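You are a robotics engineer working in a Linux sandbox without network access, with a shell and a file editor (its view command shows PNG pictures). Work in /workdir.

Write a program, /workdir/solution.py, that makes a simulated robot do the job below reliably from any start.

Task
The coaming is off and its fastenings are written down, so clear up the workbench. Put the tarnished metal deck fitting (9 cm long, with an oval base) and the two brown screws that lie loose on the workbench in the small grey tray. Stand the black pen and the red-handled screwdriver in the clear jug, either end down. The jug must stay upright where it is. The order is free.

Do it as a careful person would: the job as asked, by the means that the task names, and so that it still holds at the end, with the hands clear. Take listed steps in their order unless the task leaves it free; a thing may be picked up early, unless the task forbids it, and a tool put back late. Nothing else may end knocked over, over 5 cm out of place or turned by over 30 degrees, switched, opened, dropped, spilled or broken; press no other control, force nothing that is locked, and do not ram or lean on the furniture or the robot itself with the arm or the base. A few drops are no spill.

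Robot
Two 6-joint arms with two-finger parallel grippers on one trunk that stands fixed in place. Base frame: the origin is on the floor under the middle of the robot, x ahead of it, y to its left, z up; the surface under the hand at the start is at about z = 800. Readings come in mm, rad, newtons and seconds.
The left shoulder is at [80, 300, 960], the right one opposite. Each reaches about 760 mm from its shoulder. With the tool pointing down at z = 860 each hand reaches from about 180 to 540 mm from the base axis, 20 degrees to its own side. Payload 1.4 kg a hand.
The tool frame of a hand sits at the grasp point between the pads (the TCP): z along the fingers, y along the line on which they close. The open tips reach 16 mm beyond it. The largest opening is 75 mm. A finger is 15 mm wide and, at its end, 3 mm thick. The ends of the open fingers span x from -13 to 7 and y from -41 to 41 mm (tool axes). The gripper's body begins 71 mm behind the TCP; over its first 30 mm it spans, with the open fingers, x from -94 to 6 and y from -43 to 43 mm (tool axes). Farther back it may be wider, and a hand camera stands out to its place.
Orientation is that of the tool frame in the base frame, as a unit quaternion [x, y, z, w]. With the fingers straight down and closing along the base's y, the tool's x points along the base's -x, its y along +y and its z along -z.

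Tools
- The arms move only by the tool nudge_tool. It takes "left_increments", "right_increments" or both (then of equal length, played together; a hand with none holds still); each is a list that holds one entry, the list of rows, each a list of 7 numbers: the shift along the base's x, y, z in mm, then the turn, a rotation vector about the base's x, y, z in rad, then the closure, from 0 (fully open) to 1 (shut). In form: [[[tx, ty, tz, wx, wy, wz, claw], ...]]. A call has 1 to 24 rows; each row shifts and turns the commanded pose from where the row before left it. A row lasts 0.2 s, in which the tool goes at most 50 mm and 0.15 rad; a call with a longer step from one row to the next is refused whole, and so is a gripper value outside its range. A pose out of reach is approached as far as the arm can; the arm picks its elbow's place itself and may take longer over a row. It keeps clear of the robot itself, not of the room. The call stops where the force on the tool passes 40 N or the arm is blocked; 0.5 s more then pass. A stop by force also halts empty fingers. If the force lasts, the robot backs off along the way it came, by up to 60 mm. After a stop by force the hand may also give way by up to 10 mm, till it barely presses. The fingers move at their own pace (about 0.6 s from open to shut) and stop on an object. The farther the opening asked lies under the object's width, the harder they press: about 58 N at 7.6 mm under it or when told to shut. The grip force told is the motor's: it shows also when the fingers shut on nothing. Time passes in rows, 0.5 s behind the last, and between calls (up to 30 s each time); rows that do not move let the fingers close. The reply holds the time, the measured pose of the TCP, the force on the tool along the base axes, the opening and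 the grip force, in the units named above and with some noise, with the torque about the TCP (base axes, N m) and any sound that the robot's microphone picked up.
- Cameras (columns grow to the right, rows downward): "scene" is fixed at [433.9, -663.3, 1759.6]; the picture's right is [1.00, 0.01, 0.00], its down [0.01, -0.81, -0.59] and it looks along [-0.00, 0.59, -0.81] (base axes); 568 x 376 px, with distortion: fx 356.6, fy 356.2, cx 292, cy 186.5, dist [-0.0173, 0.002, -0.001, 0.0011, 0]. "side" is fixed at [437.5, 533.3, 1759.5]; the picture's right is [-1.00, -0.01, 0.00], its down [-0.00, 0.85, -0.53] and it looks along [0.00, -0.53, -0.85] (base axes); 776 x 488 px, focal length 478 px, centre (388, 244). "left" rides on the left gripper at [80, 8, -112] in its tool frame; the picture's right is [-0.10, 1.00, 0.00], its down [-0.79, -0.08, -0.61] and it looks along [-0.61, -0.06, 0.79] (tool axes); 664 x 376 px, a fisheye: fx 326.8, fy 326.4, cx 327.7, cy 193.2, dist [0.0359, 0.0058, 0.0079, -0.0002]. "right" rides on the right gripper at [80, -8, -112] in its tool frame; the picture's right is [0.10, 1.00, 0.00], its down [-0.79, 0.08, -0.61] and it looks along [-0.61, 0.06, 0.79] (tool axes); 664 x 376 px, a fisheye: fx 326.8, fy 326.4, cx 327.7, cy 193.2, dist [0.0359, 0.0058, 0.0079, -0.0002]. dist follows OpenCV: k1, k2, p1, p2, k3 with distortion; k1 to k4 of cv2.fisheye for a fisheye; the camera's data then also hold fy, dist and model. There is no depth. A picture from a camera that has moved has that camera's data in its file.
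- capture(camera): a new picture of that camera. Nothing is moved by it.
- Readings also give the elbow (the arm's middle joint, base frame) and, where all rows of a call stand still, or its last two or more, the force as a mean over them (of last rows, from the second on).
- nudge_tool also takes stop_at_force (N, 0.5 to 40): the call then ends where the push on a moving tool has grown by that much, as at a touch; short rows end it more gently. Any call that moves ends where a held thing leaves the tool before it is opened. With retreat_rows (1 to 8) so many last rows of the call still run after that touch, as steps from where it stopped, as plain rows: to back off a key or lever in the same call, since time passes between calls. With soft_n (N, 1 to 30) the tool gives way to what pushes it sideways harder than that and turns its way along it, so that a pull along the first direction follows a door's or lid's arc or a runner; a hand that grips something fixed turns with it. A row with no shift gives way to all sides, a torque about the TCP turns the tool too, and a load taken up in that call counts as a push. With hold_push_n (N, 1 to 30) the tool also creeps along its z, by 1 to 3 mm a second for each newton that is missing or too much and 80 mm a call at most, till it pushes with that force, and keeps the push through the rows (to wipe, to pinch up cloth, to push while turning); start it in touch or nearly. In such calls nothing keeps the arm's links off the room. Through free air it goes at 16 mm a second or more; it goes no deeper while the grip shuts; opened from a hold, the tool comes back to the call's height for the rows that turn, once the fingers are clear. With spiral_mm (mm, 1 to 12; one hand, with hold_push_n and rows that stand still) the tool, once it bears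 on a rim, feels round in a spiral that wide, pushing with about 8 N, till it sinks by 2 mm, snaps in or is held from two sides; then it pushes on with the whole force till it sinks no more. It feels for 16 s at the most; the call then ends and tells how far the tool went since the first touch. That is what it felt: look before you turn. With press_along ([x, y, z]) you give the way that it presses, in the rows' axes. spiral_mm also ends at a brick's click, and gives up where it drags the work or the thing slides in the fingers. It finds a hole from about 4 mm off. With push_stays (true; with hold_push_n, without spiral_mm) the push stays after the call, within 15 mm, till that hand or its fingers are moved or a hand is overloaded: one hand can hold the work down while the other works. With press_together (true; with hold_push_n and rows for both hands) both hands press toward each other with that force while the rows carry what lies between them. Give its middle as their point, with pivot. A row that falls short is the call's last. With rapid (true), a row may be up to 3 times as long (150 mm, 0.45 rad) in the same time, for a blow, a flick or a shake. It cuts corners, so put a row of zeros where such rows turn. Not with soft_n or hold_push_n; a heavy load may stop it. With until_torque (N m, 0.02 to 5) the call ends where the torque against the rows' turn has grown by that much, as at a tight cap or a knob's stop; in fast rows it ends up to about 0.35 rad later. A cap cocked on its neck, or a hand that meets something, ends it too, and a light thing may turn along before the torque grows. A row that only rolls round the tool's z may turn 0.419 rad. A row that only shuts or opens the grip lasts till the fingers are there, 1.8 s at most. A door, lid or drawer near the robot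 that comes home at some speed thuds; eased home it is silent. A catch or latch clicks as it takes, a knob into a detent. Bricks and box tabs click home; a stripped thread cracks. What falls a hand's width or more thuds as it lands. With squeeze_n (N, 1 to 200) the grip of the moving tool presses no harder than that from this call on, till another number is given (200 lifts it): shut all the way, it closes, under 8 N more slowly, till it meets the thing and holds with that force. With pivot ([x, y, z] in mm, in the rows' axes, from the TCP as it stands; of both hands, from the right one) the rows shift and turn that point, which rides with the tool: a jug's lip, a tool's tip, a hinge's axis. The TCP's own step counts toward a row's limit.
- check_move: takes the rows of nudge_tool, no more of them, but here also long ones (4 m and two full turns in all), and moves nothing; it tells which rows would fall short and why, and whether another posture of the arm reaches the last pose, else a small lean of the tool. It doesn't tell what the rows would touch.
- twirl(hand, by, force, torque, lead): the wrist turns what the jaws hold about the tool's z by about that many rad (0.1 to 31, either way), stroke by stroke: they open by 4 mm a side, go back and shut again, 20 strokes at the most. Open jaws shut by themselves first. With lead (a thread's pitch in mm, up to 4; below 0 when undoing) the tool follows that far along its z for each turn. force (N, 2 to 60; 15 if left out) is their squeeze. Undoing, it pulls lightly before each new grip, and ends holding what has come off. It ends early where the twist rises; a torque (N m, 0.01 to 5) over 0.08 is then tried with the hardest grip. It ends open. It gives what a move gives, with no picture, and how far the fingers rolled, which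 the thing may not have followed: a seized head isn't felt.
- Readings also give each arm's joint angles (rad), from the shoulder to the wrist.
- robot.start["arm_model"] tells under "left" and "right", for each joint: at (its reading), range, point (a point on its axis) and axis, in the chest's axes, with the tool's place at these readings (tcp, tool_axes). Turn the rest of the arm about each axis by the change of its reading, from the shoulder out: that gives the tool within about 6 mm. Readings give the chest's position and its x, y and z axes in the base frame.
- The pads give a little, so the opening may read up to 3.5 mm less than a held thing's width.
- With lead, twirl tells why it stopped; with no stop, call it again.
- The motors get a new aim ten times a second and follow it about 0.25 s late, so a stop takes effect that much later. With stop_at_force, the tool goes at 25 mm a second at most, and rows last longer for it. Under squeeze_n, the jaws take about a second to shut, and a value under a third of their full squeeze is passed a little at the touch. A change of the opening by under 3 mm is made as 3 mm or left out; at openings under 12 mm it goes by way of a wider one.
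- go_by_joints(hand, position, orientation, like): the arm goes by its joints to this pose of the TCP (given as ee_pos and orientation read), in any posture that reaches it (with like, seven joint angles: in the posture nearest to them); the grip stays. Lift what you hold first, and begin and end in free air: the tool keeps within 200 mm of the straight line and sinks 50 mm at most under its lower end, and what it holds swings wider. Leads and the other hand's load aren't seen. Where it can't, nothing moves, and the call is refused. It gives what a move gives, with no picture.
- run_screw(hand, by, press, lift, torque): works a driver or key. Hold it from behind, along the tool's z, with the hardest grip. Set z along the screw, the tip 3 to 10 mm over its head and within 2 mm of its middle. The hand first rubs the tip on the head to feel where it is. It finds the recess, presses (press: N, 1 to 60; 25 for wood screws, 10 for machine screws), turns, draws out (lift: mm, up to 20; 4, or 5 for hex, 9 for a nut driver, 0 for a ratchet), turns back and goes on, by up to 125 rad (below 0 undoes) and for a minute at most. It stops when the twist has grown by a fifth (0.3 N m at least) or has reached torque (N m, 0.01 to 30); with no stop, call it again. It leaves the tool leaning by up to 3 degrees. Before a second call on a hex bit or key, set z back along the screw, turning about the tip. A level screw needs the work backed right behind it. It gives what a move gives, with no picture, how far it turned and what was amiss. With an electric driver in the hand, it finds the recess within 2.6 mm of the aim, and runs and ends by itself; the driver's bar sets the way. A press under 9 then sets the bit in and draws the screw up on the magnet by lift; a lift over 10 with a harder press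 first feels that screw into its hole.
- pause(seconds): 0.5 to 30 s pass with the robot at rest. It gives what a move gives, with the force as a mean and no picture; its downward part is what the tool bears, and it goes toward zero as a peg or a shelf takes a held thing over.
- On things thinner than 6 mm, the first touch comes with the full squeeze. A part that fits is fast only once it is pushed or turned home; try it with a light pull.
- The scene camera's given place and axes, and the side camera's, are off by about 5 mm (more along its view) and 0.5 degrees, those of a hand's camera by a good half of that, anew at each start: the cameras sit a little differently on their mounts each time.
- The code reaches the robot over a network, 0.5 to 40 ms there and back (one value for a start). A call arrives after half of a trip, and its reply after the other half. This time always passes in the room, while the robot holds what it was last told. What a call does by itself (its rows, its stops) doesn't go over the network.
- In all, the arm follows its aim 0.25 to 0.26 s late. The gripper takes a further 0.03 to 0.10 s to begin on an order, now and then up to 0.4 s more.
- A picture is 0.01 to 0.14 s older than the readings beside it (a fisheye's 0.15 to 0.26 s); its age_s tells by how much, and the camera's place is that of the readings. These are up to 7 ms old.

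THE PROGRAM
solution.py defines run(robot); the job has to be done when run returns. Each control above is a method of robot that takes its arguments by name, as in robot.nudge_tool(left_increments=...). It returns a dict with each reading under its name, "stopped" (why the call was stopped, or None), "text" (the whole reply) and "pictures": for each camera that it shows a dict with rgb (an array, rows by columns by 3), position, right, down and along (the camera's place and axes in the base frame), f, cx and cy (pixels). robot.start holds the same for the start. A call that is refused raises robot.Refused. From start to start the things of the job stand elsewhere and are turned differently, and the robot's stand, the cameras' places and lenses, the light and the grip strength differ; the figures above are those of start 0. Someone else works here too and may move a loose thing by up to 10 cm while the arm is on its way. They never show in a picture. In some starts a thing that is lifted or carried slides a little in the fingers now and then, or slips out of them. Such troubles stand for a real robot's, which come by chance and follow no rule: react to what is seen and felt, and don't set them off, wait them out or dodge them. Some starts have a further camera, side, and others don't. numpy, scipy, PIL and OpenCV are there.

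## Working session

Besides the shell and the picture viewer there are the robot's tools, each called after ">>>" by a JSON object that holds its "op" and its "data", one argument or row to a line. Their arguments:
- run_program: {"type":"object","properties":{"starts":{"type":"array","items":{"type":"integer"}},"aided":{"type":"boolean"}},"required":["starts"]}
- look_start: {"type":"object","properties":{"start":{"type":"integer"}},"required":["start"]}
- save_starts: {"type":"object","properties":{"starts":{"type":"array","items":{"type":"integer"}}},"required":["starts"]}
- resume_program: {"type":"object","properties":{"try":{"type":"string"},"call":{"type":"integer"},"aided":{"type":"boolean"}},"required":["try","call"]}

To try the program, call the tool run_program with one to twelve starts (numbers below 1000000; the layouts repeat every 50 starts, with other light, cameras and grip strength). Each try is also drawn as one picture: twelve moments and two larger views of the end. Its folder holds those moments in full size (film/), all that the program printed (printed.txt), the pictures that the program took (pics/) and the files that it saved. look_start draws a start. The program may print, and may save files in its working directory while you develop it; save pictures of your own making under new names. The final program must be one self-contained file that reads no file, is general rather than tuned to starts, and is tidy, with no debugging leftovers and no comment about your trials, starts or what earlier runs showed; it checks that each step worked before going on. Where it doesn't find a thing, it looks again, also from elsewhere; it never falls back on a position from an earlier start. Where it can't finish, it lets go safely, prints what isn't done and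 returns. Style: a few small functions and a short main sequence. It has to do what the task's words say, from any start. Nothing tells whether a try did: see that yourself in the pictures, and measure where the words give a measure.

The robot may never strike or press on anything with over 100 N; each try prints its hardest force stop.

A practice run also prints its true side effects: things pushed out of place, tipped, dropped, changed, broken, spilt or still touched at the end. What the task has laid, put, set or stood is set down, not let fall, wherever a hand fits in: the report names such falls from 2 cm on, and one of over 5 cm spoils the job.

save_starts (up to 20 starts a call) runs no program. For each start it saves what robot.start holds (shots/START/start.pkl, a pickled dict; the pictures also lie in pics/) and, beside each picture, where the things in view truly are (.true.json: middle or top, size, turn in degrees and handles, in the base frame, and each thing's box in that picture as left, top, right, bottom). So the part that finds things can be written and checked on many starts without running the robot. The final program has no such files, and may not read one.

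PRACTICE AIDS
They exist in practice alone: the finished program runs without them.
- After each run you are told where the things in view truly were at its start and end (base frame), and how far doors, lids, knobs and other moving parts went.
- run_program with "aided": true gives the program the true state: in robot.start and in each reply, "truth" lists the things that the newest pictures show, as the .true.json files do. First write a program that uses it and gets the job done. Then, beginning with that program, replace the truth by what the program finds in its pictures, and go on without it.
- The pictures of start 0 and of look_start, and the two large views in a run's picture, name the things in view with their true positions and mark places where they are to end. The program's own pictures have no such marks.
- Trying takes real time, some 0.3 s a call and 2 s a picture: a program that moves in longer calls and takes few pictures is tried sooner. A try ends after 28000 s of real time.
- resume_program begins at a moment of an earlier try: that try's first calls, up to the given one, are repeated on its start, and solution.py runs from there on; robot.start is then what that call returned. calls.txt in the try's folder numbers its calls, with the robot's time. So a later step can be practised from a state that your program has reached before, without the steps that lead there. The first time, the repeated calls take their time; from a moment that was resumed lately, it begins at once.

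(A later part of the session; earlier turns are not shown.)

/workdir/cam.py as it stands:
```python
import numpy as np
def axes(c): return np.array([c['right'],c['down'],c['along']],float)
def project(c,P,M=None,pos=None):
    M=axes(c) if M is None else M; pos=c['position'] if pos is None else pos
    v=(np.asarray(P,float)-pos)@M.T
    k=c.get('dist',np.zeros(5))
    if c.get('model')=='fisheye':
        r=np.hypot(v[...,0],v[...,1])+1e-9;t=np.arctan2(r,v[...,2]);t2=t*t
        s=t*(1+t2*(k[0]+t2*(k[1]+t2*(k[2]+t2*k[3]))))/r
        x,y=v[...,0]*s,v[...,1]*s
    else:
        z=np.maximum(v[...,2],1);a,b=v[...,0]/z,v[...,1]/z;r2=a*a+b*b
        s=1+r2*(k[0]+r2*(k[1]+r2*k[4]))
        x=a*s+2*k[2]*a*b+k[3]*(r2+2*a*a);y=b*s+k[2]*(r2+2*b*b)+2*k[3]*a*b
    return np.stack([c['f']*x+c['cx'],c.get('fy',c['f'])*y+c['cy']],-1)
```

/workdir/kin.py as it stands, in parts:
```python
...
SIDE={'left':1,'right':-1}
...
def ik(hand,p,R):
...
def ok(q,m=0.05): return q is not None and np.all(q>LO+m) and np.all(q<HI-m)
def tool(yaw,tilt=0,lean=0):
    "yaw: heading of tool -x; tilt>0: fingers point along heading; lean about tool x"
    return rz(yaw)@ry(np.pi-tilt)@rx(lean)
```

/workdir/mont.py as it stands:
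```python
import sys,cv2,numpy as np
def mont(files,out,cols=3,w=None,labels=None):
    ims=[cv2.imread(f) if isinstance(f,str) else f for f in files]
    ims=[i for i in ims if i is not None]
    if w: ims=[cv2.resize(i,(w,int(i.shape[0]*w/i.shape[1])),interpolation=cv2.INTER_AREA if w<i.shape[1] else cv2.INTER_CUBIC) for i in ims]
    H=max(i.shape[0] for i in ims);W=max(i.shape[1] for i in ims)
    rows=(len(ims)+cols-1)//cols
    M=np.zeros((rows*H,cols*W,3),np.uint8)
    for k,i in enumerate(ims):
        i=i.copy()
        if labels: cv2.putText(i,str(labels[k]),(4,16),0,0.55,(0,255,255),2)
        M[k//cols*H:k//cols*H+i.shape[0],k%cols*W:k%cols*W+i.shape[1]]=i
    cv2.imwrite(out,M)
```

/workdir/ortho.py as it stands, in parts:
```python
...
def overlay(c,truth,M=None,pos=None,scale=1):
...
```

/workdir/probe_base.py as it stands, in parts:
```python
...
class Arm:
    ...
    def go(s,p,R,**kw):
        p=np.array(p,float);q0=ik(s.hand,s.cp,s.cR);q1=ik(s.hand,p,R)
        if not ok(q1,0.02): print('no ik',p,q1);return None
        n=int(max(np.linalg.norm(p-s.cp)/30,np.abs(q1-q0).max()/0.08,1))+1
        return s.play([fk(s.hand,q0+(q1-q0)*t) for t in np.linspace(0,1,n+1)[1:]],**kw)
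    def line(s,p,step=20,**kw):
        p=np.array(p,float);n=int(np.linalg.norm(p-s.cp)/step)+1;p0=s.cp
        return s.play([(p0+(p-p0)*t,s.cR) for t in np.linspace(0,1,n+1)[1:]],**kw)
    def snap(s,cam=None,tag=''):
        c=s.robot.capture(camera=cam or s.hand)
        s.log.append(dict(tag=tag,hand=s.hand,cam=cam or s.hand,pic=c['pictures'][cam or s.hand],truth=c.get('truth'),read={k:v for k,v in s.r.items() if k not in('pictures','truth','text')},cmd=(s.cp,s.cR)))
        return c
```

View /workdir/v/a.png

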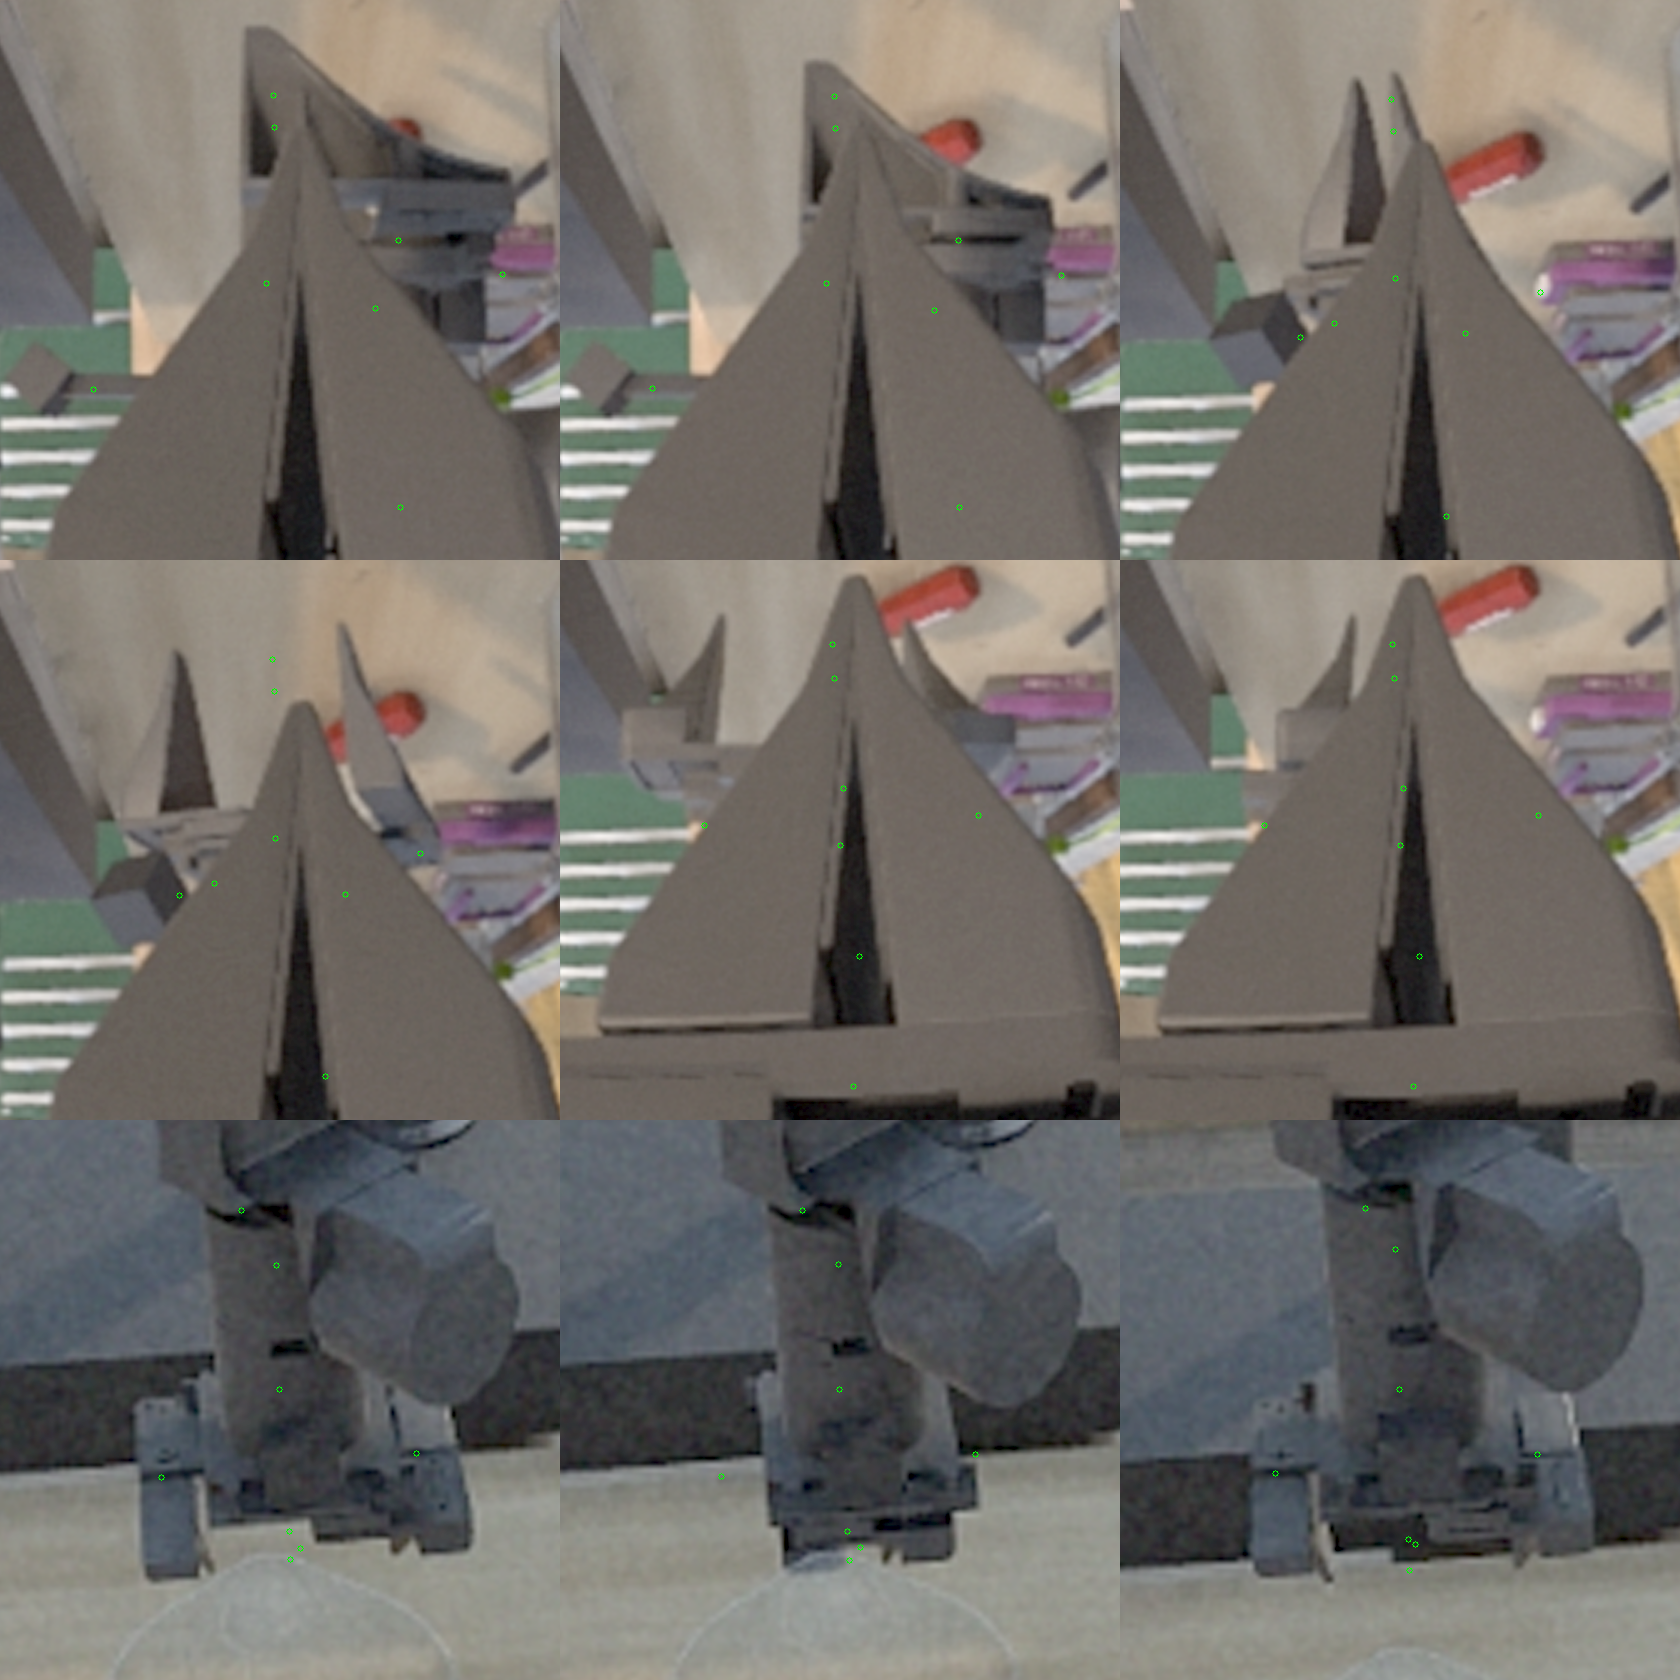

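```bash
cd /workdir
cat > ba.py <<'E'
from ortho import *
from scipy.optimize import least_squares
import pickle,sys,time
def hand_mask(c,tcp,R,opening):
    m=np.full(c['rgb'].shape[:2],255,np.uint8);w=opening/2
    def hull(P):
        u=project(c,np.array(P,float)@R.T+tcp);cv2.fillConvexPoly(m,cv2.convexHull(np.round(u).astype(np.int32)),0)
    for s in(1,-1):
        hull([[x,s*y,z] for x,z,t in[(7,17,3),(-7,17,3),(7,-30,14),(7,-52,21),(-60,-40,3),(7,-71,21)] for y in(w,w+t)])
    hull([[x,y,z] for x in(7,-94) for y in(-50,-25,0,25,50) for z in (-52,-71)])
    return cv2.erode(m,np.ones((15,15),np.uint8))
X0,Y0,RES=150,-800,1.5
class V:
    def __init__(s,l):
        s.c=c=l['pic'];s.l=l;s.hand=l['cam'] in SIDE
        s.pivot=np.array(l['read'][l['cam']+'_ee_pos']) if s.hand else c['position']
        s.x=np.zeros(6)
        s.mask=hand_mask(c,s.pivot,Rot.from_quat(l['read'][l['cam']+'_orientation']).as_matrix(),l['read'][l['cam']+'_gripper_width']) if s.hand else np.full(c['rgb'].shape[:2],255,np.uint8)
        s.sig=np.array([.045]*3+[3.5]*3) if s.hand else np.array([.007]*3+[4]*3)
    def pose(s,x=None):
        x=s.x if x is None else x
        Q=Rot.from_rotvec(x[:3]).as_matrix();return axes(s.c)@Q.T,s.pivot+Q@(s.c['position']-s.pivot)+x[3:]
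    def ortho(s,img=None):
        M,pos=s.pose()
        return ortho(dict(s.c,rgb=s.c['rgb'] if img is None else img),X0,1050,Y0,800,RES,803,M,pos)
    def feats(s):
        g=cv2.cvtColor(s.ortho(),cv2.COLOR_RGB2GRAY);m=s.ortho(s.mask)>250
        g=np.log(g+15.).astype(np.float32);mf=m.astype(np.float32)
        g=g-cv2.GaussianBlur(g*mf,(0,0),20)/(cv2.GaussianBlur(mf,(0,0),20)+1e-6)
        g=np.clip(128+g*mf*160,0,255).astype(np.uint8);s.g=g
        sift=cv2.SIFT_create(1500,contrastThreshold=0.015)
        k=sift.detect(g,cv2.erode(m.astype(np.uint8),np.ones((13,13))))
        k=list({p.pt:p for p in k}.values())
        for p in k:p.angle=0
        k,s.d=sift.compute(g,k)
        s.P=np.array([[X0+p.pt[1]*RES,Y0+p.pt[0]*RES,803] for p in k])
        M,pos=s.pose();r=(s.P-pos)@M.T;s.rays=r/np.linalg.norm(r,axis=1)[:,None]
def match(a,b):
    from scipy.spatial.distance import cdist
    D=cdist(a.d,b.d);D[cdist(a.P,b.P)>90]=600
    j=D.argmin(1);i=np.arange(len(j));S=np.partition(D,1,axis=1)
    good=(D.argmin(0)[j]==i)&(S[:,0]<.75*S[:,1])&(S[:,0]<280)
    return i[good],j[good]
def solve(Vs,free=None):
    pairs=[(a,b,*match(Vs[a],Vs[b])) for a in range(len(Vs)) for b in range(a)]
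    pairs=[p for p in pairs if len(p[2])>=5]
    ia=np.concatenate([[a]*len(i) for a,b,i,j in pairs]);ib=np.concatenate([[b]*len(i) for a,b,i,j in pairs])
    ra=np.concatenate([Vs[a].rays[i] for a,b,i,j in pairs]);rb=np.concatenate([Vs[b].rays[j] for a,b,i,j in pairs])
    sig=np.concatenate([v.sig for v in Vs])
    def gaps(x):
        P=[v.pose(xx) for v,xx in zip(Vs,(x*sig).reshape(-1,6))];M=np.array([p[0] for p in P]);C=np.array([p[1] for p in P])
        da=np.einsum('ni,nij->nj',ra,M[ia]);db=np.einsum('ni,nij->nj',rb,M[ib])
        sa=da[:,:2]/-da[:,2:];sb=db[:,:2]/-db[:,2:]
        g=C[ia,:2]+sa*(C[ia,2:]-802)-C[ib,:2]-sb*(C[ib,2:]-802)
        par=sa-sb;h=np.clip((g*par).sum(1)/((par*par).sum(1)+.01),-2,60)*.9
        return g-h[:,None]*par
    x=np.concatenate([v.x for v in Vs])/sig
    for scale in(20,8,3,2):
        w=1/(1+(gaps(x)**2).sum(1)/scale**2)
        x=least_squares(lambda x:np.r_[(gaps(x)*w[:,None]).ravel()/max(scale,3),x],x,max_nfev=4).x
    for v,xx in zip(Vs,(x*sig).reshape(-1,6)): v.x=xx
    inl=np.linalg.norm(gaps(x),axis=1)<4
    for k,v in enumerate(Vs): v.n=(int(inl[(ia==k)|(ib==k)].sum()),int(((ia==k)|(ib==k)).sum()))
if __name__=='__main__':
  for f in sys.argv[1:]:
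    L=pickle.load(open(f+'/log.pkl','rb'))
    Vs=[V(l) for l in L[:18]];t=time.time()
    for it in range(2):
        for v in Vs:v.feats()
        solve(Vs)
    print(time.time()-t)
    for i,v in enumerate(Vs): print(i,v.l['cam'],np.round(v.pivot),np.round(np.degrees(v.x[:3]),1),np.round(v.x[3:],1),v.n,len(v.P), np.round(v.l['read'].get(v.l['cam']+'_joint angles',[]),2))
  mont([overlay(Vs[i].c,Vs[i].l['truth'],*Vs[i].pose()) for i in (0,2,4,5,9,12)],'v/a.png',3)
E
python3 ba.py runs/004_start1 runs/004_start4
```

```text
47.9250054359436
0 left [397. 298. 886.] [-0.8 -0.8  1.2] [-1.3 -1.2  1.4] (201, 344) 341 [ 0.    0.47  0.    1.62  1.05  1.56 -0.  ]
1 right [ 394. -300.  885.] [-0.5 -1.3 -1. ] [-2.2 -1.   2.1] (206, 345) 599 [-0.    0.47  0.    1.63  1.06  1.56 -0.  ]
2 left [400. 299. 996.] [-0.9 -0.5  1.2] [ 1.3 -0.1  0.3] (502, 761) 672 [ 0.    0.44  0.    1.22  1.48  1.57 -0.  ]
3 left [ 301.  250. 1010.] [-1.  -0.4  1.3] [2.7 1.3 1.5] (337, 501) 500 [0.17 0.08 0.   1.63 1.44 1.57 0.16]
4 left [ 300.  102. 1010.] [-1.  -0.1  1.6] [ 1.9 -2.3  4. ] (468, 607) 549 [0.65 0.32 0.   1.33 1.48 1.57 0.3 ]
5 left [ 536.  199. 1032.] [-1.5  1.3  0.5] [-3.1 -0.4  5. ] (600, 842) 1257 [ 0.21  0.78  0.    0.53  1.4   1.55 -0.05]
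6 left [ 619.  198. 1022.] [-1.6  1.1  0.2] [-4.2  1.5  4. ] (438, 559) 694 [ 0.17  0.71  0.    0.84  0.84  1.51 -0.07]
7 left [403. 298. 991.] [-1.2 -1.1  1. ] [ 4.3 -2.5 -1. ] (506, 746) 650 [ 0.    0.46  0.    1.21  1.47  1.57 -0.  ]
8 left [301. 420. 999.] [-0.3 -0.7  1.5] [ 3.1 -4.6 -0.3] (246, 427) 433 [-0.34  0.1   0.    1.65  1.4   1.57 -0.86]
9 right [ 399. -300.  996.] [-0.7 -1.7 -0.9] [-0.3 -0.5  1.1] (981, 1281) 927 [-0.    0.44  0.    1.22  1.48  1.56 -0.01]
10 right [ 301. -250. 1010.] [-0.3 -1.8 -0.9] [2.2 0.2 3.1] (729, 988) 787 [0.17 0.08 0.   1.63 1.44 1.57 0.17]
11 right [ 299. -101. 1010.] [ 0.7 -1.9 -1.4] [0.1 2.2 2.3] (282, 443) 591 [0.65 0.32 0.   1.34 1.48 1.57 0.3 ]
12 right [ 536. -200. 1033.] [ 0.3 -1.7 -0.7] [-2.4  6.4  3.9] (625, 902) 1254 [ 0.2   0.78  0.    0.52  1.41  1.55 -0.04]
13 right [ 619. -198. 1021.] [ 0.3 -0.6 -1. ] [-1.5  1.9  0.1] (533, 706) 1006 [ 0.17  0.7   0.    0.87  0.81  1.5  -0.07]
14 right [ 403. -298.  993.] [-0.6 -2.4 -0.6] [ 2.8  1.6 -0.4] (942, 1218) 951 [ 0.    0.46  0.    1.21  1.48  1.57 -0.  ]
15 right [ 301. -419.  999.] [-1.3 -1.8 -1.2] [ 1.4 -1.9  3.1] (291, 410) 655 [-0.33  0.09  0.    1.65  1.4   1.57 -0.85]
16 scene [1062. -128. 1513.] [ 0.   0.2 -0. ] [-5.   0.4 -2.4] (208, 373) 1167 []
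17 side [1711.  315. 1840.] [-0.  -0.1  0.1] [-1.1 -1.1 -1.1] (71, 223) 1335 []
40.86083960533142
0 left [398. 300. 885.] [ 0.6  1.1 -1.8] [-1.  -0.   0.4] (113, 219) 256 [ 0.    0.47  0.    1.63  1.04  1.58 -0.  ]
1 right [ 399. -302.  884.] [0.5 2.3 3.1] [-1.2  0.8  4.7] (185, 343) 612 [-0.    0.47  0.    1.63  1.04  1.58 -0.  ]
2 left [401. 300. 998.] [ 0.6  1.2 -1.8] [-1.1 -1.1  0.7] (342, 542) 439 [ 0.    0.44  0.    1.21  1.48  1.57 -0.  ]
3 left [ 302.  252. 1012.] [ 1.   1.2 -1.4] [ 1.5  2.1 -0.8] (207, 493) 752 [0.17 0.08 0.   1.62 1.45 1.57 0.17]
4 left [ 300.  101. 1011.] [ 1.9  0.7 -1.2] [0.7 4.2 0.6] (249, 464) 609 [0.65 0.32 0.   1.33 1.49 1.57 0.3 ]
5 left [ 542.  200. 1032.] [ 1.5  1.3 -1.4] [-3.  -0.7 -2.7] (273, 450) 836 [ 0.2   0.81  0.    0.48  1.42  1.55 -0.05]
6 left [ 619.  198. 1022.] [ 1.7  1.9 -1.1] [-0.1  0.2 -6.8] (193, 316) 854 [ 0.17  0.7   0.    0.84  0.83  1.51 -0.07]
7 left [400. 298. 993.] [ 0.5  0.9 -1.8] [ 1.  -2.3  0.3] (357, 564) 418 [ 0.    0.46  0.    1.21  1.48  1.57 -0.  ]
8 left [ 300.  419. 1000.] [-0.2  1.5 -1.1] [ 0.4 -3.3 -0. ] (132, 229) 614 [-0.33  0.09  0.    1.66  1.4   1.57 -0.86]
9 right [ 399. -300.  996.] [0.5 2.7 3.2] [0.4 1.1 4.1] (600, 921) 841 [ 0.    0.44  0.    1.23  1.47  1.57 -0.  ]
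10 right [ 300. -251. 1011.] [-0.1  2.7  3.1] [ 1.  -1.4  4. ] (389, 765) 1091 [0.17 0.07 0.   1.63 1.45 1.57 0.17]
11 right [ 299.  -99. 1013.] [-1.9  2.1  2.9] [ 4.5 -5.9  3.9] (175, 420) 1040 [0.66 0.32 0.   1.32 1.49 1.57 0.3 ]
12 right [ 543. -200. 1036.] [-2.2  5.1  3.5] [-6.6 -2.7 -8.5] (335, 582) 1229 [ 0.2   0.78  0.    0.52  1.38  1.55 -0.05]
13 right [ 619. -199. 1022.] [-2.6  3.   2.7] [-1.8 -2.7 -5.5] (173, 338) 1276 [ 0.17  0.7   0.    0.87  0.82  1.51 -0.07]
14 right [ 400. -298.  992.] [0.8 2.4 3.3] [2.2 2.8 3.8] (572, 892) 839 [ 0.    0.46  0.    1.22  1.48  1.57 -0.  ]
15 right [ 298. -419.  998.] [1.9 1.9 3.4] [ 2.5  5.5 -0.4] (143, 272) 959 [-0.33  0.09  0.    1.66  1.4   1.58 -0.86]
16 scene [1241.  -35. 1544.] [ 0.3 -0.1 -0.5] [-1.8  3.4  0.1] (232, 456) 1336 []
17 side [1236.  722. 1734.] [-0.1  0.  -0. ] [2.7 1.2 2. ] (148, 318) 1334 []
```

View /workdir/v/a.png

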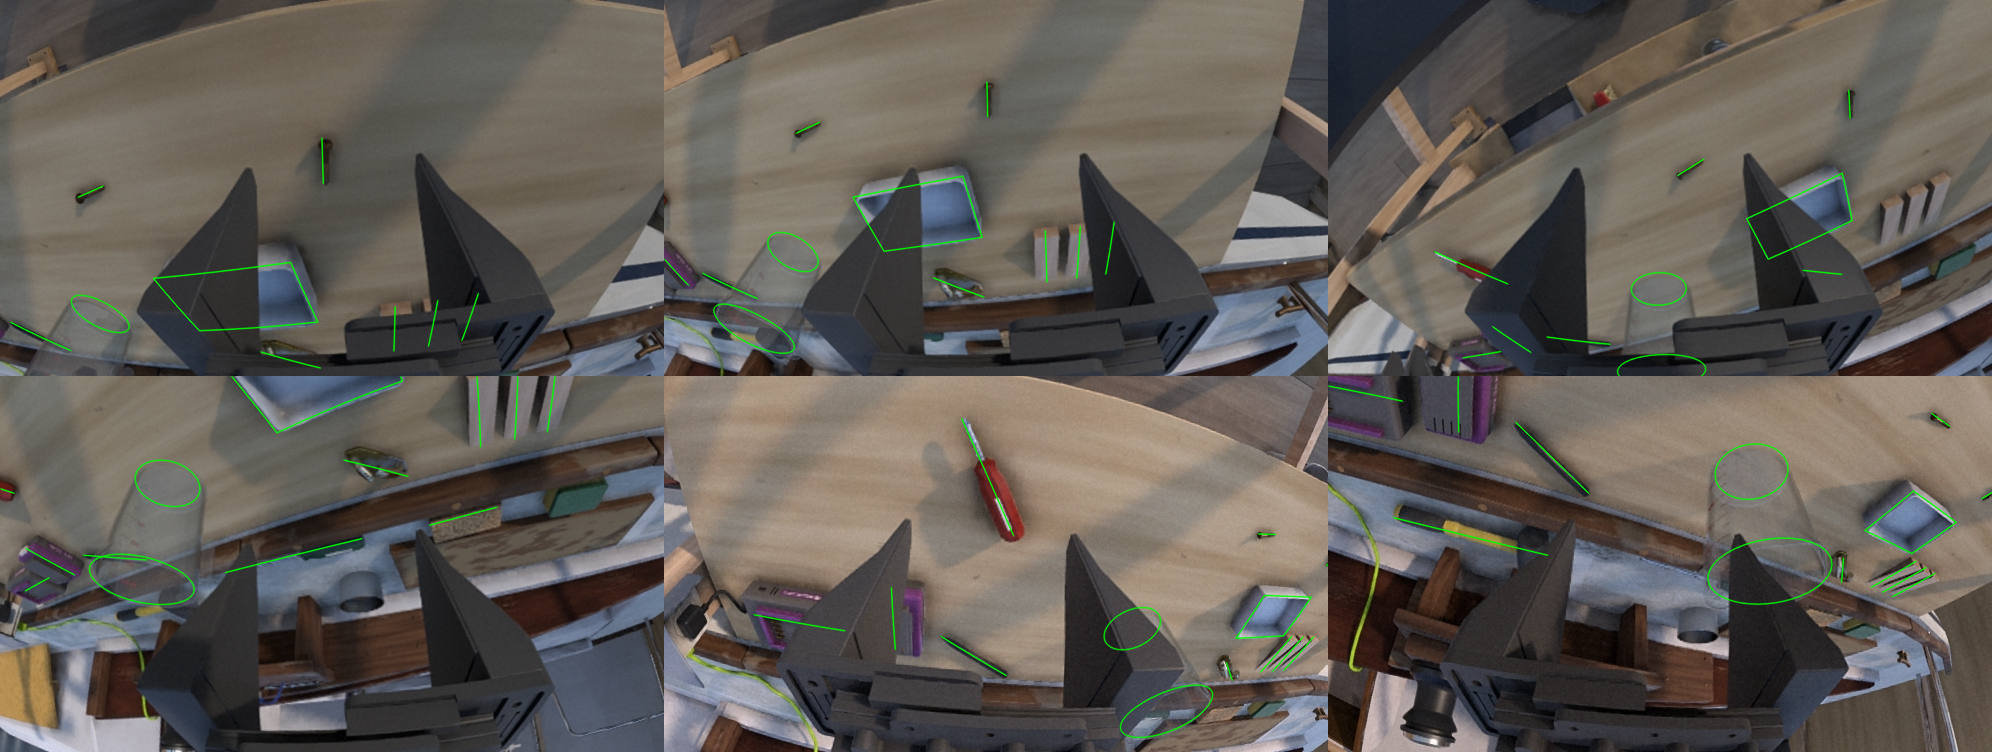

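```bash
cd /workdir
python3 - <<'E'
from kin import *
D=np.radians
for x,y,z,yaw,tilt in [(270,290,1010,0,0),(300,100,1005,-25,2),(450,170,1005,-15,14),(470,330,1000,-65,14),(290,440,1005,0,0),(400,300,995,0,2)]:
    q=ik('left',np.array([x,y,z]),tool(D(yaw),D(tilt)));print(np.round(q,2),ok(q))
E
cat > probe1.py <<'E'
def run(robot):
    global print
    print=lambda *a:None
    log=[];D=np.radians
    A={h:Arm(robot,h,log) for h in SIDE}
    for h,a in A.items():
        a.snap(tag='start');a.line(a.p+[0,0,100],claw=1);a.go([290,440*SIDE[h],1005],tool(0,0))
    for h,a in A.items():
        s=SIDE[h]
        for x,y,z,yaw,tilt in [(470,330,1005,-60,20),(450,170,1005,-15,14),(300,100,1005,-25,2),(270,290,1010,0,0),(290,440,1005,0,0)]:
            if a.go([x,y*s,z],tool(D(yaw*s),D(tilt))): robot.pause(seconds=.5);a.snap()
    A['left'].snap('scene');A['left'].snap('side')
    pickle.dump(log,open('log.pkl','wb'))
E
cat kin.py probe_base.py probe1.py > solution.py; python3 -c "
from kin import *
D=np.radians;print(ik('left',np.array([470,330,1005]),tool(D(-60),D(20))))"
```

```text
[-0.04 -0.06  1.77  1.44 -0.   -0.04] True
[-0.67  0.3   1.38  1.43 -0.01 -0.23] True
[-0.32  0.52  1.06  1.32 -0.01 -0.06] True
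[0.07 0.56 1.   1.49 0.23 1.19] False
[0.47 0.14 1.58 1.43 0.   0.47] True
[ 0.    0.41  1.26  1.43 -0.    0.  ] True
[0.10768332 0.50883323 1.06574156 1.42101034 0.31820465 1.13141209]
```

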